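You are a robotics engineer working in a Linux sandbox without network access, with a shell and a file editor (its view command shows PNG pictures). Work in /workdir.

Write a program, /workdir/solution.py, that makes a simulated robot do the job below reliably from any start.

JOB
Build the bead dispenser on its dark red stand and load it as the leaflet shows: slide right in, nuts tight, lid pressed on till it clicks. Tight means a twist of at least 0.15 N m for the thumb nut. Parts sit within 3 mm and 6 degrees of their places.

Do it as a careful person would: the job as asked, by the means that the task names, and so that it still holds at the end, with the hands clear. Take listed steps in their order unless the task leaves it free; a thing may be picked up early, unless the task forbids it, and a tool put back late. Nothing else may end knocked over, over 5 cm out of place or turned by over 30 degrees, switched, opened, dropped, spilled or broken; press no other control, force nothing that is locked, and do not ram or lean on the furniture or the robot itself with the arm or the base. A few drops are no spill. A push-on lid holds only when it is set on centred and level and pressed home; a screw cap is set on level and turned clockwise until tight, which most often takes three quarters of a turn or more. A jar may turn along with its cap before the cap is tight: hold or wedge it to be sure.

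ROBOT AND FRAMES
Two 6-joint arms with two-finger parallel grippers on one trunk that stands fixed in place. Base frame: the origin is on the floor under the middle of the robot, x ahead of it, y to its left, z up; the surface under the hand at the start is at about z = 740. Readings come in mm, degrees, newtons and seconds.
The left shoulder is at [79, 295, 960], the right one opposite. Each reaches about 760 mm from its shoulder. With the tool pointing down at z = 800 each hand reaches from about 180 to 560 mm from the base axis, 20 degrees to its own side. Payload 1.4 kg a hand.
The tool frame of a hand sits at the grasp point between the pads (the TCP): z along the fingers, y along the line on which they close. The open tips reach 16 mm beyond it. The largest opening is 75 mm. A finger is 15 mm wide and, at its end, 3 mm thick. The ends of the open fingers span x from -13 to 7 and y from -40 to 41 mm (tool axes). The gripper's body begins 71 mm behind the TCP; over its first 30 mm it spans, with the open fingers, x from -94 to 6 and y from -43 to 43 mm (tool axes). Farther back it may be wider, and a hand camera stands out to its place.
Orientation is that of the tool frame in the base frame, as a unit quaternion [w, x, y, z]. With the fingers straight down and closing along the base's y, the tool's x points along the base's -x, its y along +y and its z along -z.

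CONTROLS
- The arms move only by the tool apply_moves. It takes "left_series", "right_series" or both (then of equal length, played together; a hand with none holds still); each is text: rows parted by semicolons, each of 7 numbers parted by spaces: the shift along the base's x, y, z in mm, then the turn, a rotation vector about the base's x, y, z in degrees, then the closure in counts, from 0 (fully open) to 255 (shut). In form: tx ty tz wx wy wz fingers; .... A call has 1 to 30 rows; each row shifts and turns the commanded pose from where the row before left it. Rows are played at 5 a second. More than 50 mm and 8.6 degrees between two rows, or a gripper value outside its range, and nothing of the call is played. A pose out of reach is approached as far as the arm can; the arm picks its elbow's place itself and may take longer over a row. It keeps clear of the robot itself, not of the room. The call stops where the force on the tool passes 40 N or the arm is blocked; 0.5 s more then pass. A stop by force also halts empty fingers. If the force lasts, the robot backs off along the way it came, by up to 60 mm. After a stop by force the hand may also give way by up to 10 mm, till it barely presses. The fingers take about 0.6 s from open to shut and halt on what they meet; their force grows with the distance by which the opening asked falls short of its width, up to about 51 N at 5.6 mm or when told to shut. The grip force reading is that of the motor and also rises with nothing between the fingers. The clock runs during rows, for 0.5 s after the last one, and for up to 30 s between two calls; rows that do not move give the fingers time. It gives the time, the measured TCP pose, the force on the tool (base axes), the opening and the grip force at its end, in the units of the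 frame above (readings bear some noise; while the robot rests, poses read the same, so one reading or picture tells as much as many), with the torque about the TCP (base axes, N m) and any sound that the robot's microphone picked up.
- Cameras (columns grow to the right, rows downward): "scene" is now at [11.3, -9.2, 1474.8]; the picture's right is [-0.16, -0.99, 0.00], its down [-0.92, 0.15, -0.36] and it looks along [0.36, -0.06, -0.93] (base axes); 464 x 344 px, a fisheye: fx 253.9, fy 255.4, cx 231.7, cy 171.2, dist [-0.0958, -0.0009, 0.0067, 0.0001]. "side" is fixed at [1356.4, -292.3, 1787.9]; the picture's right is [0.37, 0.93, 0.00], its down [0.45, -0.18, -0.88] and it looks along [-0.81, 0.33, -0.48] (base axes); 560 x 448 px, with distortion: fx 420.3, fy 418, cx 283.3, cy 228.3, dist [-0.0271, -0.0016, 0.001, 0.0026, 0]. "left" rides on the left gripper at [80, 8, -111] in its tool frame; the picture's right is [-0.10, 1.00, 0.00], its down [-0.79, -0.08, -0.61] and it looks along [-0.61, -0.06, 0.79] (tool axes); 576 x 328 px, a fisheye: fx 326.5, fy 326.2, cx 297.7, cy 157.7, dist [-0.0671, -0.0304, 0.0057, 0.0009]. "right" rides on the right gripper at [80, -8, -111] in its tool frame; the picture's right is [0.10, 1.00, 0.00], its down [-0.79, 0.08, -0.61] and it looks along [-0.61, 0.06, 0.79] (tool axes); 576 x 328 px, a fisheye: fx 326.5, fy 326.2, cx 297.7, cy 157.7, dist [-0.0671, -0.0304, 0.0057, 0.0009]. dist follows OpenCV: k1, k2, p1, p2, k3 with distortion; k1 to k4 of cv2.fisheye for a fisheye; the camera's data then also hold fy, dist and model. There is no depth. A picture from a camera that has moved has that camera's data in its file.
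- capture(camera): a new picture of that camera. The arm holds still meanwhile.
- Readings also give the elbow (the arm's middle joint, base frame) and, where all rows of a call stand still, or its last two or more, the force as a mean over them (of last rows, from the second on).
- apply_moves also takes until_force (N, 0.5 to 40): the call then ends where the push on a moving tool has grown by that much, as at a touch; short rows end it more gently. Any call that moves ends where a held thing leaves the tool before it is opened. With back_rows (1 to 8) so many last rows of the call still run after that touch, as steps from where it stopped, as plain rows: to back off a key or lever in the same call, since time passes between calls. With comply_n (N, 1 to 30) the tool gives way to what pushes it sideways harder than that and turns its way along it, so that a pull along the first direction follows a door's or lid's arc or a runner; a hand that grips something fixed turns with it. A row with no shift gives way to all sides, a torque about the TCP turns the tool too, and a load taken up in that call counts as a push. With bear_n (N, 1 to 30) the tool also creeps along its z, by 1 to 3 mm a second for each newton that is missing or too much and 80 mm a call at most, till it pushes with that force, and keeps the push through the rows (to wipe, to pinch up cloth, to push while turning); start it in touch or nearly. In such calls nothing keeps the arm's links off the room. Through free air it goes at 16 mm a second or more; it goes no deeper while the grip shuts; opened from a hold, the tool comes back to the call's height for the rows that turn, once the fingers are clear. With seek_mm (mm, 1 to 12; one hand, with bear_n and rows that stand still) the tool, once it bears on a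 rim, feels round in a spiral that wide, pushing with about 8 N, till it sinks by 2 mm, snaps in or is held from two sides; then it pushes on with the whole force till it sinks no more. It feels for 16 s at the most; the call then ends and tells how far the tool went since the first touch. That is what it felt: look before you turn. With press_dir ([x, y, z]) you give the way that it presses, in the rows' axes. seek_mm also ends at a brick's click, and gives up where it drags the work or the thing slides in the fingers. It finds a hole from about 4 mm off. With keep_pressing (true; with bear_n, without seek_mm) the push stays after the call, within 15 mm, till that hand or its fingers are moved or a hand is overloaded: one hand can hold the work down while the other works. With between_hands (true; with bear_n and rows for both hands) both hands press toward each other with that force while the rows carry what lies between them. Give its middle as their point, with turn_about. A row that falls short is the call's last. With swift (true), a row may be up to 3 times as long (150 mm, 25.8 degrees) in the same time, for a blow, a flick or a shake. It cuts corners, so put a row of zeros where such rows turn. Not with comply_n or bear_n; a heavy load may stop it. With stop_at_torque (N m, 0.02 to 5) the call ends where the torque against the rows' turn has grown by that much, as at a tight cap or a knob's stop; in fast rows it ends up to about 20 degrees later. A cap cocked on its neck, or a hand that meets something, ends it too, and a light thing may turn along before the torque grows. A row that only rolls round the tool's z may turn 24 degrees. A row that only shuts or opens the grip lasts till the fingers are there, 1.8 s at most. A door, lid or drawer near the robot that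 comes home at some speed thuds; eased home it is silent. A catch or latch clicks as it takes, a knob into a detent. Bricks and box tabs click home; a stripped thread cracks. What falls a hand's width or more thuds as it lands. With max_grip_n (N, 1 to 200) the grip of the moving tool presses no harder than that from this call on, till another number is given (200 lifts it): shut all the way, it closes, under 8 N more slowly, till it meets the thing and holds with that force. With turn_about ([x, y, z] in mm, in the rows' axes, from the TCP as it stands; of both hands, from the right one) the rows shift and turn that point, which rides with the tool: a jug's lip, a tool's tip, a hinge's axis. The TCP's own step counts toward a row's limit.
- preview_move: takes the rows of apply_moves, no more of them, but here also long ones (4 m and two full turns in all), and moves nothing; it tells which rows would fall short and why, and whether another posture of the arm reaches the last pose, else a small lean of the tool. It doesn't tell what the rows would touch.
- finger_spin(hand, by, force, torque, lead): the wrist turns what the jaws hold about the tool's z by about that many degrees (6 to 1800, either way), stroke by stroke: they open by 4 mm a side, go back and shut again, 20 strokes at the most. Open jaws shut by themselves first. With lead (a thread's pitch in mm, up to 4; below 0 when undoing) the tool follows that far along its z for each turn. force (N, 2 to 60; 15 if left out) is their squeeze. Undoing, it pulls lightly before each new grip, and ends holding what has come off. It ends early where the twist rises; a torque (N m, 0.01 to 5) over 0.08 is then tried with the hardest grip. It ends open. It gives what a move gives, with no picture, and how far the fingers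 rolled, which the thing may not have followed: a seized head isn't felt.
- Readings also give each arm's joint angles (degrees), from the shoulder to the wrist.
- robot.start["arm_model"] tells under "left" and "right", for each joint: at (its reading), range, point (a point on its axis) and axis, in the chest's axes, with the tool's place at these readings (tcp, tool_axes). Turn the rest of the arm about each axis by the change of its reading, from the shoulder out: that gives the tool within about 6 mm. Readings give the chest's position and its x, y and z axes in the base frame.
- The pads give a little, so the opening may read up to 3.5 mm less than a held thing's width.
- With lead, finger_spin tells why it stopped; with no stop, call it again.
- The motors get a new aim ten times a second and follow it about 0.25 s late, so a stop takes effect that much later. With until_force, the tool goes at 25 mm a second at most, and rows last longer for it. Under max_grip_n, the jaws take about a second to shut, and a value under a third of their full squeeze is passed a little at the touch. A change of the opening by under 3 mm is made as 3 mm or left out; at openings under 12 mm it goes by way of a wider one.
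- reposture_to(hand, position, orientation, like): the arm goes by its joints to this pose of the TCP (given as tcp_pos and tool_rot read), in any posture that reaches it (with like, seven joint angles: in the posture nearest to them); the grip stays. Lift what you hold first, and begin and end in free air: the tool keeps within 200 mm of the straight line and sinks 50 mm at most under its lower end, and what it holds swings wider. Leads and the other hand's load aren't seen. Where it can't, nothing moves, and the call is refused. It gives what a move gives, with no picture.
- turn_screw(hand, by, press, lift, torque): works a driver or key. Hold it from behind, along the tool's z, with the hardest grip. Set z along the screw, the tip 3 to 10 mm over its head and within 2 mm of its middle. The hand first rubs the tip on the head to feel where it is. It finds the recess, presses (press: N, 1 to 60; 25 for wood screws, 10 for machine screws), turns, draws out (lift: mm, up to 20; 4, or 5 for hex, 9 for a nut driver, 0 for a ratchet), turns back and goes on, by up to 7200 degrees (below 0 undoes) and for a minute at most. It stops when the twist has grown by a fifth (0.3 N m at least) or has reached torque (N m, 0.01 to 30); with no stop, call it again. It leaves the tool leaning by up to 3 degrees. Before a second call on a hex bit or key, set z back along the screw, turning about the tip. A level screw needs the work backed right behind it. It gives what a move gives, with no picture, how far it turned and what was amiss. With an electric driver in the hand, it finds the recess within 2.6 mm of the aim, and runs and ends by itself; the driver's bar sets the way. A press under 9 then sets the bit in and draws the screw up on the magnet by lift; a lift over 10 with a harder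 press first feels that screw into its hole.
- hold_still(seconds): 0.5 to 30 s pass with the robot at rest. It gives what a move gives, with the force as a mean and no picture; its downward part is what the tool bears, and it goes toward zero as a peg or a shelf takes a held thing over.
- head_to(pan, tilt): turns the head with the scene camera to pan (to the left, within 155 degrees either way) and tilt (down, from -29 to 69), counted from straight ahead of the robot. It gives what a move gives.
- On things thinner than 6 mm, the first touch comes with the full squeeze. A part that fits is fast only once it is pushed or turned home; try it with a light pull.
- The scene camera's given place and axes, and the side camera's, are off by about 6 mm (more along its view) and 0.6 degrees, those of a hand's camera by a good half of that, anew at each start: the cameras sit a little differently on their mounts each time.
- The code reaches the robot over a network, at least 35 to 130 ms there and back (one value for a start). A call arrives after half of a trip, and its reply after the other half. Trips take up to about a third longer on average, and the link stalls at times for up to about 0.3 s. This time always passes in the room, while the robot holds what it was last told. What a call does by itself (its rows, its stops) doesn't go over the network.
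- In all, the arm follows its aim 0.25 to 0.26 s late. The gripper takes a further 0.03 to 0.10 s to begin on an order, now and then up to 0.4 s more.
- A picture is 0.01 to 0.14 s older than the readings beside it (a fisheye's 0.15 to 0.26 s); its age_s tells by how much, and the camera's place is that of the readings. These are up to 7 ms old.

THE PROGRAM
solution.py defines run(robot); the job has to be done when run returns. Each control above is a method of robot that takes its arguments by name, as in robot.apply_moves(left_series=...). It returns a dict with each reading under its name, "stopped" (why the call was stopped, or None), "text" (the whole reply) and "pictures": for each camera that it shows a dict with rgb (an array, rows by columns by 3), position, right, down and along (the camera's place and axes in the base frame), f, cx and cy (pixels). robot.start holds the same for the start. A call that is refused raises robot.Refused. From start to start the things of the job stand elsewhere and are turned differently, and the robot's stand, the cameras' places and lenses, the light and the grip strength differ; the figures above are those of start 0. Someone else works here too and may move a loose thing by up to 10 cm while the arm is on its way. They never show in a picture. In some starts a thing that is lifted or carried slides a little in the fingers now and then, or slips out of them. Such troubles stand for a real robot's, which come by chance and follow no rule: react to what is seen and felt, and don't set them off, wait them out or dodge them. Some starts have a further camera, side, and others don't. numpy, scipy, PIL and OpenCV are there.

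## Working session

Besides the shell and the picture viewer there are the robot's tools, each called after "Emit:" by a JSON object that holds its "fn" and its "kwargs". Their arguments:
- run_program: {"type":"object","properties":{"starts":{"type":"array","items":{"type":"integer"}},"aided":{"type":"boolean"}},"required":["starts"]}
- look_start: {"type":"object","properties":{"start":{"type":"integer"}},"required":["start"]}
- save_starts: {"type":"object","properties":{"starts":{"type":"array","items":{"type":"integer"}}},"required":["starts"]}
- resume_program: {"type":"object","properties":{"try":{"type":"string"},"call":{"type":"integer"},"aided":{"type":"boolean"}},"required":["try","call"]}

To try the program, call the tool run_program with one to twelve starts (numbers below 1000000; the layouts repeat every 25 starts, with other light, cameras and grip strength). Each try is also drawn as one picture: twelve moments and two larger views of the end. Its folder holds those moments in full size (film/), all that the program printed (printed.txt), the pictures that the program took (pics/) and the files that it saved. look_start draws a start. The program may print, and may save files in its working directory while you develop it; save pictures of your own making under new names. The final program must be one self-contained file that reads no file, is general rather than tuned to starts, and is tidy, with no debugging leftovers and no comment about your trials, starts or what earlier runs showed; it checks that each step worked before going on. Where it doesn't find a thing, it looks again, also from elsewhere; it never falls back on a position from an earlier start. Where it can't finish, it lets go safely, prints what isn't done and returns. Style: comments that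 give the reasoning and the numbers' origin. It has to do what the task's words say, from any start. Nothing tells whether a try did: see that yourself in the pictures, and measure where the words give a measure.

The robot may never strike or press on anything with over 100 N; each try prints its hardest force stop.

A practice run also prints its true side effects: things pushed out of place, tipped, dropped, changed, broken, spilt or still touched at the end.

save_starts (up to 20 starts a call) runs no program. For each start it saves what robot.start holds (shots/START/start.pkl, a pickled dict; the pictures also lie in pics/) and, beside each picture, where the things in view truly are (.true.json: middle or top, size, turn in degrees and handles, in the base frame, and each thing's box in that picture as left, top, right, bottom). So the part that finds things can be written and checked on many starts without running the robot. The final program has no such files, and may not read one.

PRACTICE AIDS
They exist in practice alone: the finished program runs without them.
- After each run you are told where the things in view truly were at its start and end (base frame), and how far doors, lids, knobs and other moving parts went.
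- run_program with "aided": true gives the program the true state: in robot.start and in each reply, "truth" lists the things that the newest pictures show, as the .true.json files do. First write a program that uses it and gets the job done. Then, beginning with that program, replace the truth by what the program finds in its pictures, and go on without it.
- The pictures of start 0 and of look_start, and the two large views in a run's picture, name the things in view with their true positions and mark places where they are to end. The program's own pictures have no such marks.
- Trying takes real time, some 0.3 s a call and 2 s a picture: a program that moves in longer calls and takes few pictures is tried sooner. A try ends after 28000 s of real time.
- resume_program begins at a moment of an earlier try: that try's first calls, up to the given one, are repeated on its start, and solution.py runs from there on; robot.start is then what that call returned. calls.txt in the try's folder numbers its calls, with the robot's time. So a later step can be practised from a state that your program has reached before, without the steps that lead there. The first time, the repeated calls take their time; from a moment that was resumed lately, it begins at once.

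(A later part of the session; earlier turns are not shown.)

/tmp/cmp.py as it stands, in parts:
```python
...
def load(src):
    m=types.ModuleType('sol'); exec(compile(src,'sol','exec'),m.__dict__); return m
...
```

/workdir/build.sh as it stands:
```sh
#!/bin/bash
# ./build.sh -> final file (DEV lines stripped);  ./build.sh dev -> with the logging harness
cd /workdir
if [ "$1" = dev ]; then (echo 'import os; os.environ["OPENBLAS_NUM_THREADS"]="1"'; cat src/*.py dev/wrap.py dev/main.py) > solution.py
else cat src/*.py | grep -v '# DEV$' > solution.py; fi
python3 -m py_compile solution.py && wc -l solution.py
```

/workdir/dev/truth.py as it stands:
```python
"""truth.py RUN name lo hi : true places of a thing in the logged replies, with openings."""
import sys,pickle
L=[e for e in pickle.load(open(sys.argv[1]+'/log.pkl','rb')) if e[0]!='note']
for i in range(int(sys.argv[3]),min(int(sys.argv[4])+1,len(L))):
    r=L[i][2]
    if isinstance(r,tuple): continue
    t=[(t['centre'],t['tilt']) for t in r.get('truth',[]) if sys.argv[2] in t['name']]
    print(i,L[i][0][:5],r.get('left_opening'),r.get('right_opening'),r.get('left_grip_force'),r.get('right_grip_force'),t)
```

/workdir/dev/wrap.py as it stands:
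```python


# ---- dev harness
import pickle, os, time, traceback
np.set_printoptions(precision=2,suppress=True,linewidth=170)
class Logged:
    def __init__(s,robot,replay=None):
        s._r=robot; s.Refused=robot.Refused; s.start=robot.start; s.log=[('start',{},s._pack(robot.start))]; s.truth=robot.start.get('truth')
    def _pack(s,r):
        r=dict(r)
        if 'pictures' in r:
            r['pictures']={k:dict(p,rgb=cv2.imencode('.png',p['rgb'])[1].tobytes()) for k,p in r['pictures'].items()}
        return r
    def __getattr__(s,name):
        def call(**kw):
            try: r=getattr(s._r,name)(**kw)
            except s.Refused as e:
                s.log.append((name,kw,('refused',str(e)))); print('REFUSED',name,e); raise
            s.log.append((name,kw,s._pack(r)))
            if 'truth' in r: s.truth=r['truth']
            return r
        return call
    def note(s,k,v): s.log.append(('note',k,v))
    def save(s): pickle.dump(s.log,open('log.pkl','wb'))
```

```bash
cd /workdir; awk '/STEP nut 2/,/TIGHTEN/' runs/026_start38/out.txt | grep -v ' low ' | cut -c1-170; awk '/STEP catch/,/STEP tube/' runs/026_start64/out.txt | grep -v ' low ' | cut -c1-170 | head -40; awk '/STEP slide/,/STEP cover/' runs/026_start44/out.txt | grep -v ' low ' | cut -c1-170 | head -20
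```

```text
STEP nut 2 482.0 #287
TAKE nut left 8.5 -10 205 [622.45 291.76 739.33] #287
  refit 0.57 0.57 94 [ 0.59 -0.21 -2.68  0.04  0.01  0.  ] #289
  refit 0.59 0.4 94 [-0.42  0.13  0.78  0.07 -0.04 -0.  ] #291
  refit 0.55 0.14 94 [ 0.11 -0.07  0.46  0.04  0.03  0.  ] #293
  closed 20.8 [ 1.   -0.45 -0.3 ] #294
   held 0.52 53 [ 0.65 -0.78 -0.44  0.08 -0.14 -0.  ] anchor 0.84 95 #296
  sight 122 [ 0.  0. 40.  0.  0.  0.] #296
   held 0.65 52 [-0.14 -0.03 -0.   -0.04  0.14  0.  ] anchor 0.81 198 #299
   held 0.64 52 [-0.03  0.03 -0.02  0.15 -0.03  0.  ] anchor 0.86 156 #301
   held 0.69 53 [ 0.2  -0.09  0.    0.02 -0.05  0.  ] anchor 0.89 128 #307
  line [-0.52  1.4   0.56  0.08 -0.11 -0.28] TRUE [ 1.6  0.5 -2.4] tilt 1 #307
   held 0.65 53 [-0.01 -0.01 -0.02 -0.03 -0.    0.  ] anchor 0.92 126 #312
  line [-0.72  1.45  0.17  0.02 -0.1  -0.26] TRUE [ 1.5  0.3 -1.8] tilt 1 #312
   held 0.71 53 [ 0.01 -0.01 -0.02  0.01 -0.03  0.  ] anchor 0.92 121 #314
  line [-0.78  1.48  0.23  0.01 -0.18 -0.26] TRUE [ 1.5  0.2 -1.8] tilt 1 #314
   held 0.78 53 [ 0.02  0.   -0.    0.16 -0.06  0.  ] anchor 0.9 125 #322
  PECK [0. 0.] False at [ 0.    1.31 -1.68] [2.3, -2.2, 8.0] TRUE [ 0.8  0.9 -1.7] tilt 1 #322
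   held 0.7 53 [ 0.02  0.03  0.    0.38 -0.05  0.  ] anchor 0.91 99 #327
  PECK [0. 0.] True at [ 0.02  1.6  -1.76] [3.4, -3.2, 10.6] TRUE [ 1.5  0.9 -1.8] tilt 1 #327
   held 0.77 52 [-0.24 -0.06  0.   -0.39 -0.07  0.  ] anchor 0.91 129 #333
  line [-1.38  0.35 -0.76 -0.54 -0.15 -0.2 ] TRUE [ 1.5  0.4 -1.8] tilt 2 #333
   held 0.76 52 [ 0.01 -0.1  -0.   -0.38 -0.01  0.  ] anchor 0.9 132 #335
  line [-0.85  0.17 -0.8  -0.77  0.25  0.09] TRUE [ 1.6  0.9 -1.8] tilt 1 #335
   held 0.86 52 [ 0.15  0.05 -0.02  0.32 -0.23  0.  ] anchor 0.9 125 #343
  PECK [-0.25 -0.89] False at [-0.46  0.42 -1.85] [0.3, -2.3, 7.6] TRUE [ 0.7  0.4 -1.9] tilt 1 #343
   held 0.79 53 [ 0.07  0.05 -0.02  0.21  0.1   0.  ] anchor 0.91 99 #348
  PECK [-0.25 -0.89] True at [-0.23  0.96 -1.83] [2.5, -3.8, 8.8] TRUE [ 1.1  0.7 -1.8] tilt 1 #348
   held 0.77 52 [-0.12 -0.01 -0.01 -0.24 -0.21  0.  ] anchor 0.91 130 #355
  line [-1.09  0.1  -1.24 -0.74 -0.17  0.06] TRUE [ 1.   0.8 -2.2] tilt 2 #355
   held 0.71 52 [ 0.1  -0.08 -0.   -0.11 -0.01  0.  ] anchor 0.9 127 #359
  line [-0.02  1.29  0.64  0.03  0.13 -0.06] TRUE [ 0.9  0.9 -2.4] tilt 1 #359
   held 0.74 52 [-0.09 -0.04 -0.01 -0.35 -0.13  0.  ] anchor 0.88 130 #362
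  line [-1.86  0.69 -1.46 -0.07  0.08 -0.28] TRUE [ 1.5  0.  -2.5] tilt 1 #362
   held 0.84 53 [ 0.22  0.04 -0.02  0.34 -0.04  0.  ] anchor 0.86 127 #369
  PECK [-0.12 -1.17] False at [-0.68 -0.29 -2.01] [1.0, -1.4, 6.7] TRUE [ 1.4  0.3 -2. ] tilt 0 #369
   held 0.81 52 [-0.11 -0.11  0.12  0.87 -0.27  0.  ] anchor 0.92 96 #374
  PECK [-0.12 -1.17] True at [ 0.7  -2.25 -6.41] [-0.6, -0.6, 0.8] TRUE [ 1.2  0.6 -1.4] tilt 0 #374
  left nut 0.76 94 [ 0.8  -1.73 -0.86 -0.08  0.08 -0.  ] TRUE [ 0.7  0.8 -0.9] tilt 0 #379
TIGHTEN left 0 0 120 #379
STEP catch cup 899.4 #490
TAKE cup right 15.5 50 160 [602.92  27.7  738.73] #490
  refit 0.88 0.88 84 [ 9.39  6.23  2.78  0.29 -0.04  0.  ] #494
  refit 0.1 0.0 84 [3.34 1.04 9.27 0.03 0.03 0.  ] #496
Looking again for the cup: it isn't where it was #498
LAG [18.29  3.68 16.67  3.64 -2.82  2.66] None #499
  cand cup [(np.float64(0.65), array([609.,  32., 740.]), 0)] #505
TAKE cup left 13.6 50 10 [609.36  31.72 739.97] #505
  refit 0.76 0.76 84 [ 0.09 -0.71  2.23  0.12 -0.05  0.  ] #507
  refit 0.65 0.65 84 [-0.84 -0.37 -0.21 -0.14  0.    0.  ] #509
  refit 0.51 0.51 84 [-0.69 -0.23  0.28 -0.19 -0.05  0.  ] #514
  closed 42.8 [-5.31  0.82 -3.77] #517
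   held 0.77 63 [ 0.71 -0.37  1.84 -0.93  1.1   0.  ] anchor 0.74 42 #519
   held 0.61 63 [-0.03 -0.04  0.03  0.06 -0.33 -0.  ] anchor 0.77 189 #522
Looking again for the cup: it rode up in the fingers, and needs a new grip #526
  cand cup [(np.float64(0.45), array([377., 312., 740.]), 0)] #530
  cand cup [(np.float64(0.66), array([380., 313., 740.]), 0)] #534
TAKE cup left 6.0 30 5 [379.97 313.2  739.66] #534
  refit 0.75 0.64 84 [ 0.19 -0.04 -0.19  0.15 -0.02 -0.  ] #536
  refit 0.84 0.84 82 [-0.7   0.1  -0.13  0.07  0.03 -0.  ] #538
  refit 0.85 0.85 82 [0.21 0.29 0.   0.03 0.01 0.  ] #541
  closed 42.8 [ 0.51 -0.83  0.53] #542
   held 0.72 65 [-0.03 -0.25  0.75  0.32 -0.25  0.  ] anchor 0.9 52 #544
  sight 118 [  0.23 -60.     0.     0.     0.     0.  ] #544
   held 0.65 65 [-0.08  0.01 -0.06  0.07  0.2   0.  ] anchor 0.79 210 #546
   held 0.78 65 [ 0.25  0.01  0.01 -0.36 -0.88 -0.  ] anchor 0.86 113 #548
   held 0.74 65 [-0.01 -0.07  0.09  0.02  0.11  0.  ] anchor 0.93 92 #551
  line [ 1.34  0.41  1.41  0.12 -0.21 -0.11] TRUE [0.8 0.8 0.7] tilt 0 #551
   held 0.75 65 [-0.03  0.    0.01  0.06  0.07 -0.  ] anchor 0.93 78 #557
  line [-0.34  0.46 -1.94  0.27  0.25 -0.21] TRUE [0.8 0.2 0.4] tilt 1 #557
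   held 0.82 65 [-0.01  0.07 -0.08 -0.03 -0.15 -0.  ] anchor 0.98 49 #562
  line [ 0.11 -1.09  0.2  -0.04 -0.05  0.04] TRUE [0.3 0.4 0.5] tilt 0 #562
   held 0.8 65 [-0.   -0.01  0.04 -0.02 -0.03  0.  ] anchor 0.98 48 #568
  line [-0.27 -0.07 -0.45  0.08  0.2   0.08] TRUE [0.3 0.1 0.8] tilt 1 #568
   held 0.7 65 [-0.03 -0.05  0.12  0.05  0.27 -0.  ] anchor 0.98 44 #576
  PECK [0. 0.] False at [ 1.02 -0.84 -4.12] [-0.4, 0.0, 4.2] TRUE [1.  0.3 0.2] tilt 0 #576
  left cup 0.74 82 [ 1.28 -0.55  0.97  0.01 -0.27 -0.  ] TRUE [0.8 0.5 1.3] tilt 0 #580
STEP tube 1032.6 #580
STEP slide 97.8 #40
TAKE slide left 7.3 -10 180 [446.81 291.76 741.  ] #40
  refit 0.93 0.93 110 [-1.64  2.27 -1.22  0.1   0.1  -0.28] #43
  refit 0.89 0.89 72 [-0.18 -0.31 -0.32  0.01  0.05 -0.03] #45
  refit 0.82 0.82 51 [-0.18  0.19 -0.45 -0.05  0.06  0.02] #48
  closed 14.6 [0.07 0.22 0.22] #50
   held 0.66 29 [-0.68 -0.21  0.03  0.08  0.06 -0.28] anchor 0.0 0 #52
  sight 117 [ 0.13 50.   40.    0.    0.    0.  ] #52
   held 0.66 29 [ 0.49  0.05 -0.06 -0.13 -0.53 -0.08] anchor 0.89 185 #54
LAG [-17.36   7.71 -11.99   2.13   4.71   0.24] None #55
   WIDE 0.32 0.85 [-3.43  5.61 10.41 10.95 -0.31  3.08] #58
   held 0.85 27 [-3.43  5.61 10.41 10.95 -0.31  3.08] anchor 0.03 68 #58
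   held 0.87 23 [-0.36  0.03  0.17  0.19 -0.02  0.43] anchor 1.0 49 #61
  line [-1.46 -0.35  1.32  0.42 -0.11  0.33] TRUE [-0.   0.5 -1.5] tilt 2 #61
   held 0.77 26 [-0.    0.01  0.12  0.13 -0.43  0.23] anchor 1.0 41 #67
  line [ 0.44 -1.44  1.47 -0.07 -0.58  0.1 ] TRUE [-0.1  0.3 -1.3] tilt 2 #67
   held 0.84 25 [-0.04 -0.   -0.04 -0.04 -0.04  0.05] anchor 1.0 42 #70
  line [-0.51 -1.51  0.17 -0.09 -0.03 -0.12] TRUE [-0.   0.5 -1.6] tilt 2 #70
   held 0.85 26 [ 0.43  0.19  0.3   0.29 -0.43 -0.09] anchor 1.0 41 #78
  PECK [0. 0.] False at [ 0.84 -1.22 -8.95] [8.2, -1.4, -1.9] TRUE [-0.2  0.8 -2. ] tilt 2 #78
```

```bash
cd /workdir; cat dev/stops.py; python3 dev/stops.py runs/026_start44 53 60 all | cut -c1-420; python3 dev/stops.py runs/026_start64 491 502 all | cut -c1-420;  python3 dev/stops.py runs/026_start57 431 442 all | cut -c1-420
```

```text
import sys,pickle,re
L=[e for e in pickle.load(open(sys.argv[1]+'/log.pkl','rb')) if e[0]!='note']
lo,hi=(int(sys.argv[2]),int(sys.argv[3])) if len(sys.argv)>2 else (0,len(L))
for i,e in enumerate(L):
    if not lo<=i<=hi or i==0: continue
    if isinstance(e[2],tuple): print(i,e[2]); continue
    r=e[2]; x=[l for l in r['text'].split('\n') if not l.startswith(('left','right','chest','head','clock','stops so far','picture'))]
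    if e[0]=='apply_moves' and (x or len(sys.argv)>4):
        s='left' if 'left_series' in e[1] else 'right'
        print(i,s[0],e[1][s+'_series'].count(';')+1,r[s+'_tcp_pos'],r[s+'_joint angles'],r[s+'_force'],' | '.join(x)[:260])
53 l 29 [546.9, 103.1, 921.3] [14.0, 51.9, 0.0, 46.2, 74.9, 78.9, 108.2] [-8.2, 1.6, -1.7] 
55 l 6 [575.8, 39.0, 899.0] [19.7, 65.2, 0.0, 27.5, 75.1, 78.5, 114.4] [-9.2, 3.2, 4.9] 
56 l 11 [546.6, 88.4, 919.7] [15.6, 53.5, 0.0, 43.8, 75.8, 78.7, 110.3] [-5.3, 0.6, -2.4] 
57 l 5 [557.9, 45.5, 885.8] [19.7, 63.3, 0.0, 33.1, 76.0, 78.9, 114.5] [-6.9, 2.4, -1.0] 
59 l 5 [557.2, 50.2, 876.3] [16.4, 60.9, 0.0, 43.6, 67.3, 68.6, 108.7] [5.8, -1.3, 0.6] 
60 l 1 [559.6, 50.1, 879.2] [16.2, 60.9, 0.0, 43.1, 67.2, 68.2, 108.8] [-6.0, 0.6, -1.1] 
491 l 23 [189.1, 527.4, 1008.4] [-60.3, 6.8, 0.0, 90.8, 81.6, 90.5, 0.9] [2.2, 1.3, 0.4] 
492 r 30 [590.5, 6.5, 895.3] [23.4, 63.0, 0.0, 36.1, 45.5, 56.5, -34.5] [4.5, 0.7, 1.0] 
493 r 5 [603.2, 14.4, 795.9] [23.6, 72.1, 0.0, 40.9, 31.2, 56.6, -34.4] [-6.6, -3.0, 1.1] 
495 r 5 [610.6, 21.3, 794.3] [23.9, 80.7, 0.0, 23.6, 40.5, 56.6, -34.3] [0.4, 0.5, 0.3] 
497 r 2 [611.8, 21.5, 795.0] [23.9, 80.7, 0.0, 23.5, 40.3, 56.6, -34.3] [6.5, 2.6, -2.8] 
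498 r 2 [622.9, 19.7, 821.6] [23.5, 72.7, 0.0, 35.8, 30.9, 57.2, -34.4] [-5.0, -3.6, 3.7] 
499 r 15 [371.7, -121.3, 882.9] [36.3, 34.2, 0.0, 83.6, 70.6, 90.6, -61.4] [0.5, 0.6, -2.2] 
500 r 7 [421.9, -81.8, 871.4] [33.5, 40.8, 0.0, 73.1, 64.7, 83.7, -56.2] [-5.1, -3.6, -0.8] 
501 r 5 [391.6, -114.9, 897.4] [34.8, 32.7, 0.0, 81.5, 69.2, 89.0, -64.7] [4.2, 3.4, -0.2] 
431 l 2 [579.4, 176.4, 850.7] [7.1, 52.0, 0.0, 61.6, 48.8, 56.5, -66.0] [2.4, 0.1, 0.4] 
432 l 17 [571.9, 169.2, 849.5] [19.9, 51.5, 0.0, 61.9, 48.5, 120.1, 57.3] [0.5, -0.3, 1.1] 
433 l 2 [571.7, 168.8, 849.3] [19.9, 51.8, 0.0, 61.4, 49.0, 120.1, 57.2] [-5.7, 2.6, 0.7] 
434 l 21 [579.7, 176.8, 851.9] [7.1, 51.9, 0.0, 61.5, 48.9, 56.5, -66.0] [-4.2, -0.3, 1.3] 
435 l 2 [578.2, 176.7, 849.3] [7.2, 51.8, 0.0, 62.1, 48.5, 56.7, -65.9] [1.8, 0.0, 0.5] 
436 l 17 [551.8, 169.2, 845.3] [20.1, 51.9, 0.0, 61.0, 53.9, 117.9, 55.6] [-11.6, 1.4, 4.5] 
437 l 2 [558.2, 160.2, 845.0] [20.3, 51.9, 0.0, 61.2, 51.8, 116.7, 57.0] [-5.9, -5.0, 4.4] 
438 l 2 [551.2, 168.2, 845.0] [20.2, 52.0, 0.0, 60.8, 54.3, 118.1, 56.4] [-1.3, -4.2, 7.9] 
439 l 30 [581.4, 175.5, 875.8] [10.6, 39.8, 0.0, 79.6, 25.7, 75.3, -21.4] [-5.0, 0.5, -0.2] 
440 l 15 [587.4, 178.3, 890.1] [6.5, 53.9, 0.0, 49.2, 59.5, 55.6, -65.1] [-1.2, -0.9, 0.2] 
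441 l 13 [582.1, 177.3, 886.1] [12.4, 37.4, 0.0, 81.9, 22.8, 86.1, -4.3] [-2.5, -0.1, 0.6] 
442 l 7 [586.7, 177.9, 905.3] [11.4, 39.7, 0.0, 72.4, 33.0, 81.3, -13.3] [-6.2, 0.3, -2.1] 
```

```bash
cd /workdir; python3 dev/truth.py runs/026_start44 'dispenser slide' 52 62; python3 dev/replay.py runs/026_start44 1.2 3 c54,c58,c61; cp tmp/m.png tmp/m1.png; python3 dev/truth.py runs/026_start57 'thumb nut' 433 440; python3 - <<'EOF'
import pickle
L=[e for e in pickle.load(open('/workdir/runs/026_start57/log.pkl','rb')) if e[0]!='note']
for i in (432,436): print(L[i][1]); print(L[i][2]['text'][:700])
L=[e for e in pickle.load(open('/workdir/runs/026_start44/log.pkl','rb')) if e[0]!='note']
for i in (55,): print(L[i][1]); print(L[i][2]['text'][:900])
EOF
```

```text
52 captu None None None None [([439.0, 292.0, 797.0], 0)]
53 apply 14.6 0.0 53.4 41.9 [([543.0, 163.0, 891.0], 1)]
54 captu None None None None [([543.0, 163.0, 891.0], 1)]
55 apply 14.6 0.0 54.6 42.0 [([548.0, 108.0, 846.0], 10)]
56 apply 14.6 0.0 53.5 40.7 [([538.0, 148.0, 900.0], 11)]
57 apply 14.6 0.0 54.2 41.6 [([538.0, 113.0, 853.0], 13)]
58 captu None None None None [([543.0, 112.0, 861.0], 12)]
59 apply 14.6 0.0 53.9 41.5 [([551.0, 107.0, 845.0], 3)]
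60 apply 14.6 0.0 53.4 41.8 [([553.0, 107.0, 848.0], 2)]
61 captu None None None None [([553.0, 107.0, 848.0], 2)]
62 apply 14.6 0.0 54.0 41.7 [([555.0, 107.0, 845.0], 2)]
log ends
433 apply 20.8 0.0 51.0 39.3 [([633.0, 85.0, 834.0], 0), ([577.0, 175.0, 837.0], 0)]
434 apply 19.8 0.0 50.6 39.4 [([633.0, 85.0, 834.0], 0), ([577.0, 175.0, 837.0], 0)]
435 apply 31.9 0.0 0.1 39.5 [([633.0, 85.0, 834.0], 0), ([577.0, 175.0, 837.0], 0)]
436 apply 31.6 0.0 0.0 39.2 [([633.0, 85.0, 834.0], 0), ([577.0, 175.0, 837.0], 0)]
437 apply 0.0 0.0 39.4 39.1 [([633.0, 85.0, 834.0], 0), ([577.0, 175.0, 837.0], 0)]
438 apply 31.6 0.0 0.0 38.8 [([633.0, 85.0, 834.0], 0), ([577.0, 175.0, 837.0], 0)]
439 apply 31.9 0.0 0.0 39.0 [([633.0, 85.0, 834.0], 0), ([577.0, 175.0, 837.0], 0)]
440 apply 31.9 0.0 0.1 39.8 [([633.0, 85.0, 834.0], 0), ([577.0, 175.0, 837.0], 0)]
{'left_series': '-0.090 0.015 1.020 -0.018 0.023 0.777 146; -0.806 0.044 0.063 -0.166 0.211 7.351 146; -0.775 -0.025 0.066 -0.166 0.211 7.351 146; -0.736 -0.090 0.069 -0.166 0.211 7.351 146; -0.690 -0.149 0.071 -0.166 0.211 7.351 146; -0.691 -0.384 -0.130 -0.185 0.217 7.416 146; -0.629 -0.430 -0.127 -0.185 0.217 7.416 146; -0.563 -0.468 -0.124 -0.185 0.217 7.416 146; -0.492 -0.496 -0.122 -0.185 0.217 7.416 146; -0.461 -0.686 -0.304 -0.205 0.238 7.473 146; -0.384 -0.695 -0.301 -0.205 0.238 7.473 146; -0.307 -0.694 -0.299 -0.205 0.238 7.473 146; -0.230 -0.684 -0.298 -0.205 0.238 7.473 146; -0.215 -0.782 -0.426 -0.201 0.262 7.538 146; -0.143 -0.750 -0.425 -0.201 0.262 7.538 146; -0.075 -0.710 -0.425 -0.201 0.262 7.538 146; -0.013 -0.661 -0.425 -0.201 0.262 7.538 146'}
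clock: 739.0
left_tcp_pos: [571.9, 169.2, 849.5]
left_tool_rot: [0.278, -0.344, 0.891, 0.106]
left_force: [0.5, -0.3, 1.1]
left_ft_torque: [-0.04, 0.04, -0.01]
left_opening: 31.9
left_grip_force: 0.0
left_joint angles: [19.9, 51.5, 0.0, 61.9, 48.5, 120.1, 57.3]
left_elbow: [273.0, 223.0, 1123.9]
right_tcp_pos: [187.2, -522.5, 1010.6]
right_tool_rot: [0.003, 0.522, 0.853, -0.015]
right_force: [-0.3, 0.2, 0.2]
right_ft_torque: [0.02, -0.02, 0.01]
right_opening: 0.0
right_grip_force: 38.9
right_joint angles: [-59.9, 5.5, 0.0, 91.7, 81.8, 91.4, 3.0]
right_elbow: [83.0, -339.2, 1222.9]
left joints allow a turn about the tool's z of: [180.0, -60.0]
chest position: [-0.1, 0.2, 960.0]
chest axes: [[
{'left_series': '-0.059 0.008 1.013 -0.011 0.014 0.480 146; -0.808 0.049 0.065 -0.167 0.212 7.369 146; -0.778 -0.021 0.068 -0.167 0.212 7.369 146; -0.739 -0.086 0.071 -0.167 0.212 7.369 146; -0.692 -0.146 0.073 -0.167 0.212 7.369 146; -0.694 -0.382 -0.129 -0.186 0.218 7.434 146; -0.632 -0.429 -0.126 -0.186 0.218 7.434 146; -0.565 -0.467 -0.124 -0.186 0.218 7.434 146; -0.494 -0.496 -0.121 -0.186 0.218 7.434 146; -0.464 -0.686 -0.304 -0.205 0.239 7.491 146; -0.387 -0.696 -0.302 -0.205 0.239 7.491 146; -0.309 -0.696 -0.299 -0.205 0.239 7.491 146; -0.231 -0.685 -0.298 -0.205 0.239 7.491 146; -0.217 -0.784 -0.427 -0.202 0.262 7.557 146; -0.143 -0.752 -0.426 -0.202 0.262 7.557 146; -0.075 -0.712 -0.426 -0.202 0.262 7.557 146; -0.013 -0.663 -0.426 -0.202 0.262 7.557 146'}
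clock: 751.4
left_tcp_pos: [551.8, 169.2, 845.3]
left_tool_rot: [0.235, -0.32, 0.91, 0.12]
left_force: [-11.6, 1.4, 4.5]
left_ft_torque: [-0.11, 0.01, -0.18]
left_opening: 31.6
left_grip_force: 0.0
left_joint angles: [20.1, 51.9, 0.0, 61.0, 53.9, 117.9, 55.6]
left_elbow: [273.8, 222.0, 1123.2]
right_tcp_pos: [187.2, -522.5, 1010.6]
right_tool_rot: [0.003, 0.522, 0.853, -0.015]
right_force: [-0.1, 0.5, 0.7]
right_ft_torque: [0.0, -0.03, 0.03]
right_opening: 0.0
right_grip_force: 39.2
right_joint angles: [-59.9, 5.5, 0.0, 91.7, 81.8, 91.4, 3.0]
right_elbow: [83.0, -339.2, 1222.9]
left joints allow a turn about the tool's z of: [180.0, -60.0]
chest position: [-0.3, 0.1, 960.0]
chest axes: [[1.0
{'left_series': '-1.158 -12.086 -2.055 -0.092 0.173 -0.234 255; -2.178 -11.895 -2.048 -0.117 0.295 0.139 255; -5.949 -23.472 -4.418 -0.216 0.599 0.277 255; 13.942 -5.322 -6.011 -0.003 0.002 -0.000 255; 1.865 -0.952 -9.979 -0.002 0.001 -0.000 255; 5.408 -2.714 -9.955 -0.005 0.004 -0.001 255'}
clock: 140.5
left_tcp_pos: [575.8, 39.0, 899.0]
left_tool_rot: [0.051, 0.721, -0.678, 0.137]
left_force: [-9.2, 3.2, 4.9]
left_ft_torque: [0.09, -0.39, 0.0]
left_opening: 14.6
left_grip_force: 54.6
left_joint angles: [19.7, 65.2, 0.0, 27.5, 75.1, 78.5, 114.4]
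left_elbow: [305.1, 213.1, 1071.0]
right_tcp_pos: [184.5, -533.5, 1011.2]
right_tool_rot: [0.022, 0.519, 0.854, -0.019]
right_force: [0.9, -1.0, -0.3]
right_ft_torque: [-0.03, -0.04, -0.04]
right_opening: 0.0
right_grip_force: 42.0
right_joint angles: [-61.7, 5.3, 0.0, 91.4, 80.0, 90.5, 0.9]
right_elbow: [81.1, -338.8, 1223.0]
left joints allow a turn about the tool's z of: [0.0, 0.0]
chest position: [-0.2, -0.1, 960.2]
chest axes: [[1.0, 0.0, 0.0002], [0.0, 1.0, 0.0], [-0.0002, 0.0, 1.0]]
head pan, tilt: [0.0, 54.9]
```

View /workdir/tmp/m1.png

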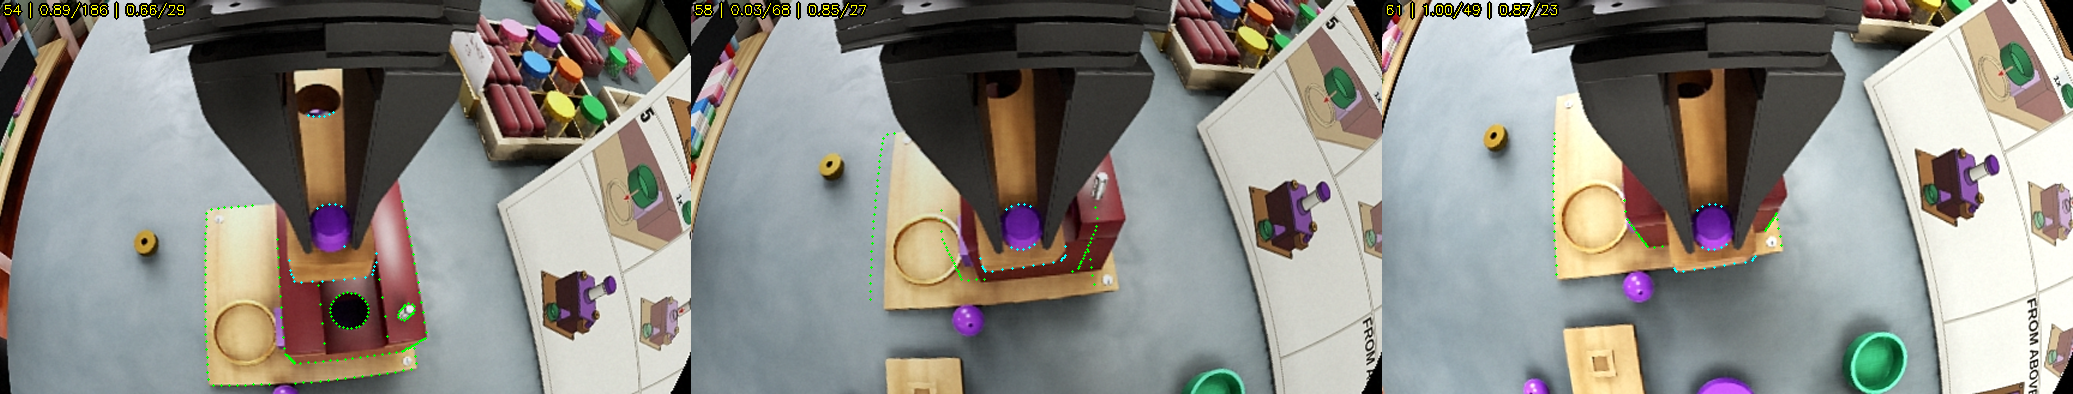

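```bash
cd /workdir; ./build.sh dev
```

```text
2219 solution.py
```

Emit:
{"fn": "run_program", "kwargs": {"starts": [63,52,53,59,60,65], "aided": true}}

```text
start 63: the program ran to its end; ended at 1110 s after 737 calls; force stops 0; side effects: none; picture: runs/027_start63/film.png
truly, at the start (base frame, mm): dispenser slide middle [402.0, 358.0, 759.0], turned -77.0 degrees; dispenser cover middle [569.0, 504.0, 750.0], turned 29.0 degrees; dispenser tube middle [383.0, 159.0, 781.0], turned -72.0 degrees; catch cup middle [503.0, -97.0, 749.0], turned -84.0 degrees; gumball bead middle [447.0, 97.0, 750.0], turned 162.0 degrees; gumball bead middle [368.0, -18.0, 750.0], turned 58.0 degrees; gumball bead middle [425.0, -55.0, 764.0], turned -90.0 degrees; thumb nut middle [482.0, 371.0, 747.0], turned -51.0 degrees; thumb nut middle [611.0, 292.0, 747.0], turned -74.0 degrees; dispenser lid middle [608.0, 71.0, 746.0], turned -100.0 degrees; capsule cup middle [485.0, -298.0, 754.0], turned -90.0 degrees; puffy flower charm middle [544.0, -385.0, 746.0], turned -60.0 degrees; puffy heart charm middle [555.0, -450.0, 746.0], turned -85.0 degrees; capsule cup middle [565.0, -300.0, 754.0], turned -90.0 degrees; capsule cup middle [530.0, -225.0, 754.0], turned -90.0 degrees; puffy butterfly charm middle [551.0, -510.0, 746.0], turned -78.0 degrees
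truly, at the end (base frame, mm): dispenser slide middle [505.0, 161.0, 819.0], turned -90.0 degrees; dispenser cover middle [505.0, 179.0, 832.0], turned -90.0 degrees; dispenser tube middle [505.0, 179.0, 868.0], turned -66.0 degrees; catch cup middle [430.0, 146.0, 753.0], turned -64.0 degrees; gumball bead middle [506.0, 180.0, 850.0], turned -126.0 degrees; gumball bead middle [506.0, 180.0, 810.0], turned 112.0 degrees; gumball bead middle [505.0, 178.0, 830.0], turned 155.0 degrees; thumb nut middle [533.0, 135.0, 834.0], turned 41.0 degrees; thumb nut middle [477.0, 225.0, 834.0], turned -34.0 degrees; dispenser lid middle [505.0, 179.0, 910.0], turned -70.0 degrees

start 52: the program ran to its end; ended at 1318 s after 860 calls; force stops 0; side effects: none; picture: runs/027_start52/film.png
truly, at the start (base frame, mm): dispenser slide middle [445.0, 218.0, 759.0], turned 172.0 degrees; dispenser cover middle [643.0, 270.0, 750.0], turned -59.0 degrees; dispenser tube middle [526.0, -206.0, 781.0], turned 151.0 degrees; catch cup middle [576.0, -349.0, 749.0], turned 116.0 degrees; gumball bead middle [418.0, -58.0, 762.0], turned -36.0 degrees; gumball bead middle [382.0, -129.0, 750.0], turned 36.0 degrees; gumball bead middle [472.0, -279.0, 750.0], turned 12.0 degrees; thumb nut middle [493.0, 161.0, 747.0], turned 75.0 degrees; thumb nut middle [682.0, 97.0, 747.0], turned -153.0 degrees; dispenser lid middle [636.0, -162.0, 746.0], turned 64.0 degrees; bead rest middle [425.0, -131.0, 747.0], turned -76.0 degrees; capsule cup middle [585.0, -498.0, 754.0], turned -90.0 degrees
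truly, at the end (base frame, mm): dispenser slide middle [605.0, -37.0, 819.0], turned -90.0 degrees; dispenser cover middle [605.0, -20.0, 832.0], turned -89.0 degrees; dispenser tube middle [605.0, -20.0, 868.0], turned 151.0 degrees; catch cup middle [530.0, -53.0, 754.0], turned 81.0 degrees; gumball bead middle [606.0, -19.0, 830.0], turned 78.0 degrees; thumb nut middle [633.0, -65.0, 834.0], turned -3.0 degrees; thumb nut middle [577.0, 25.0, 834.0], turned 159.0 degrees; dispenser lid middle [605.0, -20.0, 910.0], turned 67.0 degrees

start 53: the program ran to its end; ended at 1272 s after 849 calls; force stops 0; side effects: none; picture: runs/027_start53/film.png
truly, at the start (base frame, mm): dispenser slide middle [402.0, 277.0, 759.0], turned 88.0 degrees; dispenser cover middle [628.0, 183.0, 750.0], turned 76.0 degrees; dispenser tube middle [552.0, -107.0, 781.0], turned 164.0 degrees; catch cup middle [306.0, -82.0, 749.0], turned -45.0 degrees; gumball bead middle [492.0, -2.0, 754.0], turned -109.0 degrees; gumball bead middle [452.0, -139.0, 762.0], turned -141.0 degrees; gumball bead middle [405.0, -196.0, 750.0], turned 139.0 degrees; thumb nut middle [413.0, 54.0, 747.0], turned -170.0 degrees; thumb nut middle [518.0, 218.0, 747.0], turned -85.0 degrees; dispenser lid middle [491.0, -271.0, 746.0], turned 12.0 degrees; capsule cup middle [535.0, -448.0, 754.0], turned -90.0 degrees; capsule cup middle [580.0, -375.0, 754.0], turned -90.0 degrees; puffy flower charm middle [594.0, -535.0, 746.0], turned -60.0 degrees; capsule cup middle [615.0, -450.0, 754.0], turned -90.0 degrees; bead rest middle [470.0, -152.0, 747.0], turned -92.0 degrees; puffy heart charm middle [605.0, -600.0, 746.0], turned -85.0 degrees
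truly, at the end (base frame, mm): dispenser slide middle [555.0, 12.0, 819.0], turned -90.0 degrees; dispenser cover middle [555.0, 29.0, 832.0], turned 91.0 degrees; dispenser tube middle [555.0, 29.0, 868.0], turned 163.0 degrees; catch cup middle [480.0, -4.0, 753.0], turned 43.0 degrees; gumball bead middle [553.0, 29.0, 850.0], turned -35.0 degrees; gumball bead middle [556.0, 30.0, 830.0], turned -132.0 degrees; thumb nut middle [527.0, 75.0, 834.0], turned -31.0 degrees; thumb nut middle [583.0, -15.0, 834.0], turned -51.0 degrees; dispenser lid middle [555.0, 29.0, 910.0], turned 18.0 degrees; capsule cup middle [535.0, -448.0, 754.0], turned -90.0 degrees

start 59: the program ran to its end; ended at 467 s after 270 calls; force stops 0; side effects: none; picture: runs/027_start59/film.png
truly, at the start (base frame, mm): dispenser slide middle [623.0, -14.0, 759.0], turned -27.0 degrees; dispenser cover middle [741.0, -208.0, 750.0], turned 107.0 degrees; dispenser tube middle [395.0, -518.0, 781.0], turned 140.0 degrees; catch cup middle [238.0, -474.0, 749.0], turned -43.0 degrees; gumball bead middle [345.0, -313.0, 750.0], turned -81.0 degrees; gumball bead middle [371.0, -387.0, 762.0], turned 147.0 degrees; gumball bead middle [355.0, -431.0, 764.0], turned -133.0 degrees; thumb nut middle [440.0, -93.0, 747.0], turned 97.0 degrees; thumb nut middle [579.0, -206.0, 747.0], turned -157.0 degrees; dispenser lid middle [490.0, -439.0, 746.0], turned 141.0 degrees; bead rest middle [388.0, -394.0, 747.0], turned -133.0 degrees; capsule cup middle [286.0, -605.0, 754.0], turned -135.0 degrees; capsule cup middle [203.0, -624.0, 754.0], turned -135.0 degrees
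truly, at the end (base frame, mm): dispenser slide middle [543.0, -313.0, 819.0], turned -135.0 degrees; dispenser cover middle [556.0, -301.0, 832.0], turned 45.0 degrees; dispenser tube middle [395.0, -518.0, 781.0], turned 140.0 degrees; catch cup middle [238.0, -474.0, 749.0], turned -43.0 degrees; gumball bead middle [345.0, -313.0, 750.0], turned -81.0 degrees; gumball bead middle [371.0, -387.0, 762.0], turned 147.0 degrees; gumball bead middle [355.0, -431.0, 764.0], turned -133.0 degrees; thumb nut middle [543.0, -352.0, 834.0], turned 62.0 degrees; thumb nut middle [579.0, -206.0, 747.0], turned -157.0 degrees; dispenser lid middle [490.0, -439.0, 746.0], turned 141.0 degrees; capsule cup middle [203.0, -624.0, 754.0], turned -135.0 degrees; capsule cup middle [286.0, -605.0, 754.0], turned -135.0 degrees; capsule cup middle [258.0, -682.0, 754.0], turned -135.0 degrees; puffy flower charm middle [184.0, -728.0, 746.0], turned -105.0 degrees; bead rest middle [388.0, -394.0, 747.0], turned -133.0 degrees; puffy heart charm middle [145.0, -781.0, 746.0], turned -130.0 degrees

start 60: the program ran to its end; ended at 1191 s after 731 calls; force stops 0; side effects: none; picture: runs/027_start60/film.png
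truly, at the start (base frame, mm): dispenser slide middle [403.0, 335.0, 759.0], turned -70.0 degrees; dispenser cover middle [542.0, 357.0, 750.0], turned 144.0 degrees; dispenser tube middle [467.0, -332.0, 781.0], turned -23.0 degrees; catch cup middle [649.0, -118.0, 749.0], turned 152.0 degrees; gumball bead middle [502.0, -32.0, 754.0], turned -79.0 degrees; gumball bead middle [536.0, -67.0, 750.0], turned 84.0 degrees; gumball bead middle [519.0, -221.0, 750.0], turned -85.0 degrees; thumb nut middle [501.0, 169.0, 747.0], turned 91.0 degrees; thumb nut middle [550.0, 250.0, 747.0], turned -96.0 degrees; dispenser lid middle [604.0, -236.0, 746.0], turned -167.0 degrees; bead rest middle [475.0, -155.0, 747.0], turned -90.0 degrees; capsule cup middle [580.0, -375.0, 754.0], turned -90.0 degrees; capsule cup middle [535.0, -448.0, 754.0], turned -90.0 degrees
truly, at the end (base frame, mm): dispenser slide middle [555.0, 12.0, 819.0], turned -90.0 degrees; dispenser cover middle [554.0, 30.0, 832.0], turned 90.0 degrees; dispenser tube middle [554.0, 30.0, 868.0], turned -21.0 degrees; catch cup middle [480.0, -4.0, 753.0], turned 122.0 degrees; gumball bead middle [555.0, 29.0, 849.0], turned 96.0 degrees; thumb nut middle [583.0, -15.0, 834.0], turned -13.0 degrees; thumb nut middle [527.0, 75.0, 834.0], turned 158.0 degrees; dispenser lid middle [554.0, 30.0, 910.0], turned -165.0 degrees; capsule cup middle [535.0, -448.0, 754.0], turned -90.0 degrees

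start 65: the program ran to its end; ended at 1170 s after 774 calls; force stops 0; side effects: none; picture: runs/027_start65/film.png
truly, at the start (base frame, mm): dispenser slide middle [345.0, 215.0, 759.0], turned -2.0 degrees; dispenser cover middle [595.0, 341.0, 750.0], turned -142.0 degrees; dispenser tube middle [437.0, -215.0, 781.0], turned 4.0 degrees; catch cup middle [505.0, -201.0, 749.0], turned -149.0 degrees; gumball bead middle [416.0, 22.0, 750.0], turned -14.0 degrees; gumball bead middle [423.0, -46.0, 750.0], turned 114.0 degrees; gumball bead middle [384.0, -143.0, 750.0], turned -7.0 degrees; thumb nut middle [506.0, 245.0, 747.0], turned -6.0 degrees; thumb nut middle [658.0, 213.0, 747.0], turned -45.0 degrees; dispenser lid middle [625.0, 23.0, 746.0], turned -75.0 degrees; capsule cup middle [535.0, -348.0, 754.0], turned -90.0 degrees; bead rest middle [475.0, -55.0, 747.0], turned -90.0 degrees; puffy flower charm middle [595.0, -434.0, 746.0], turned -60.0 degrees; puffy heart charm middle [605.0, -500.0, 746.0], turned -85.0 degrees; capsule cup middle [580.0, -275.0, 754.0], turned -90.0 degrees; capsule cup middle [615.0, -350.0, 754.0], turned -90.0 degrees
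truly, at the end (base frame, mm): dispenser slide middle [555.0, 112.0, 819.0], turned -90.0 degrees; dispenser cover middle [555.0, 129.0, 832.0], turned -90.0 degrees; dispenser tube middle [555.0, 130.0, 868.0], turned 150.0 degrees; catch cup middle [479.0, 97.0, 753.0], turned -64.0 degrees; gumball bead middle [555.0, 131.0, 849.0], turned 73.0 degrees; thumb nut middle [583.0, 85.0, 834.0], turned 11.0 degrees; thumb nut middle [527.0, 175.0, 834.0], turned -21.0 degrees; dispenser lid middle [555.0, 130.0, 910.0], turned -74.0 degrees
```

```bash
cd /workdir; python3 dev/brief.py runs/027_*; grep -H 'ROOM\|HIDDEN' runs/027_*/out.txt
```

```text
== runs/027_start52
slide: ASIDE l8.5/0 <slide: it isn't where it was> ASIDE l8.5/0 wide r8.5/40 peck1 c0.99 | cover: l9.4/45 peck1 c0.74 | nut 1: r11.5/45 peck2 c0.66 T(r50) 6.1t,3h | nut 2: l12.5/45 peck2 c0.91 T(l50) 6.1t,3h | catch cup: r6.0/30 peck1 c0.73 | tube: r14.5/45 peck2 c0.6 | bead 1: r5.8/0 c0.63 | bead 2: r5.8/0 c0.59 | bead 3: r7.4/0 c0.59 | count of the beads: pile0.69 | lid: r12.0/45 F4.1 peck1 F1.1 peck1 F5.5 peck1 F1.0 peck1 F0.5 peck1 F4.9 peck1 F2.1 peck1 F11.7 c0.89 <Done: the dispenser is built and loaded.>
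== runs/027_start53
slide: ASIDE l7.5/0 r7.5/35 peck1 c0.93 | cover: l6.2/30 peck1 c0.7 | nut 1: l11.0/40 peck2 c0.7 T(l50) 6.4t,3h | nut 2: l4.7/0 peck1 c0.77 T(l25) 6.2t,3h | catch cup: ASIDE l20.4/40 <bead: it isn't where it was> ASIDE r20.3/40 <bead: it isn't where it was> ASIDE l24.3/40 <bead: it isn't where it was> ASIDE r24.3/40 l6.0/30 peck1 c0.7 | tube: l12.9/40 wide peck2 c0.44 | bead 1: l4.8/0 c0.67 | bead 2: r5.8/0 c0.53 | bead 3: r7.8/0 c0.49 | count of the beads: pile0.81 | lid: r11.6/45 F1.8 peck1 F3.6 peck1 F3.4 peck1 F1.5 peck1 F3.4 peck1 F15.2 c0.56 <Done: the dispenser is built and loaded.>
== runs/027_start59
slide: r11.2/50 peck1 c0.95 | cover: r15.7/50 peck1 c0.73 | nut 1: r2.8/0 peck1 c0.91 T(r10) 6.1t,3h | nut 2: <Stopped (no hand can take the nut to its place). Not done: nut 2, catc>
== runs/027_start60
slide: l9.0/45 peck2 c0.9 | cover: l7.1/35 <cover: it isn't where it was> l7.1/35 peck1 c0.62 | nut 1: r11.5/45 peck6 c0.71 T(r50) 6.1t,3h | nut 2: l7.6/25 peck1 c0.93 T(l35) 6.1t,3h | catch cup: ASIDE r20.5/35 r7.2/35 peck1 c0.76 | tube: r10.9/35 wide peck1 c0.58 | bead 1: l5.2/0 c0.63 | bead 2: r5.3/0 c0.41 | bead 3: r9.3/40 c0.39 | count of the beads: pile0.55 | lid: r10.5/40 F0.7 peck1 F3.5 peck1 F12.7 c0.81 <Done: the dispenser is built and loaded.>
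== runs/027_start63
slide: l0.3/0 peck1 c1.0 | cover: l5.1/20 peck3 c0.84 | nut 1: l3.8/0 peck2 c0.84 T(l20) 6.1t,3h | nut 2: l5.6/0 peck2 c0.8 T(l0) 6.4t,3h | catch cup: ASIDE l5.6/0 l7.0/35 peck1 c0.75 | tube: l2.0/0 peck1 c0.77 | bead 1: l3.0/0 c0.72 | bead 2: l5.5/0 c0.75 | bead 3: l6.2/0 wide c0.71 | count of the beads: pile0.52 | lid: l9.0/35 F11.8 peck1 F7.0 peck1 F9.9 c0.76 <Done: the dispenser is built and loaded.>
== runs/027_start65
slide: l7.0/35 peck1 c0.98 | cover: l5.8/25 peck1 c0.72 | nut 1: l9.6/35 peck2 c0.75 T(l50) 6.3t,3h | nut 2: l10.5/40 peck1 c0.78 T(l15) 6.1t,3h | catch cup: r9.6/35 peck1 c0.77 | tube: ASIDE r6.1/0 wide l6.1/30 wide peck1 c0.57 | bead 1: l4.3/0 c0.66 | bead 2: l4.9/0 c0.68 | bead 3: l6.8/25 c0.68 | count of the beads: pile1.0 | lid: r16.3/50 F3.9 peck1 F1.9 peck1 F6.8 c0.85 <Done: the dispenser is built and loaded.>
runs/027_start53/out.txt:ROOM bead 20.360990524399533 #498
runs/027_start53/out.txt:ROOM bead 20.303560348015615 #506
runs/027_start53/out.txt:ROOM bead 24.304126311166346 #518
runs/027_start53/out.txt:ROOM bead 24.28718223079625 #526
runs/027_start60/out.txt:ROOM bead 20.451039110608555 #488
runs/027_start63/out.txt:ROOM tube 5.582737725655635 #471
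```

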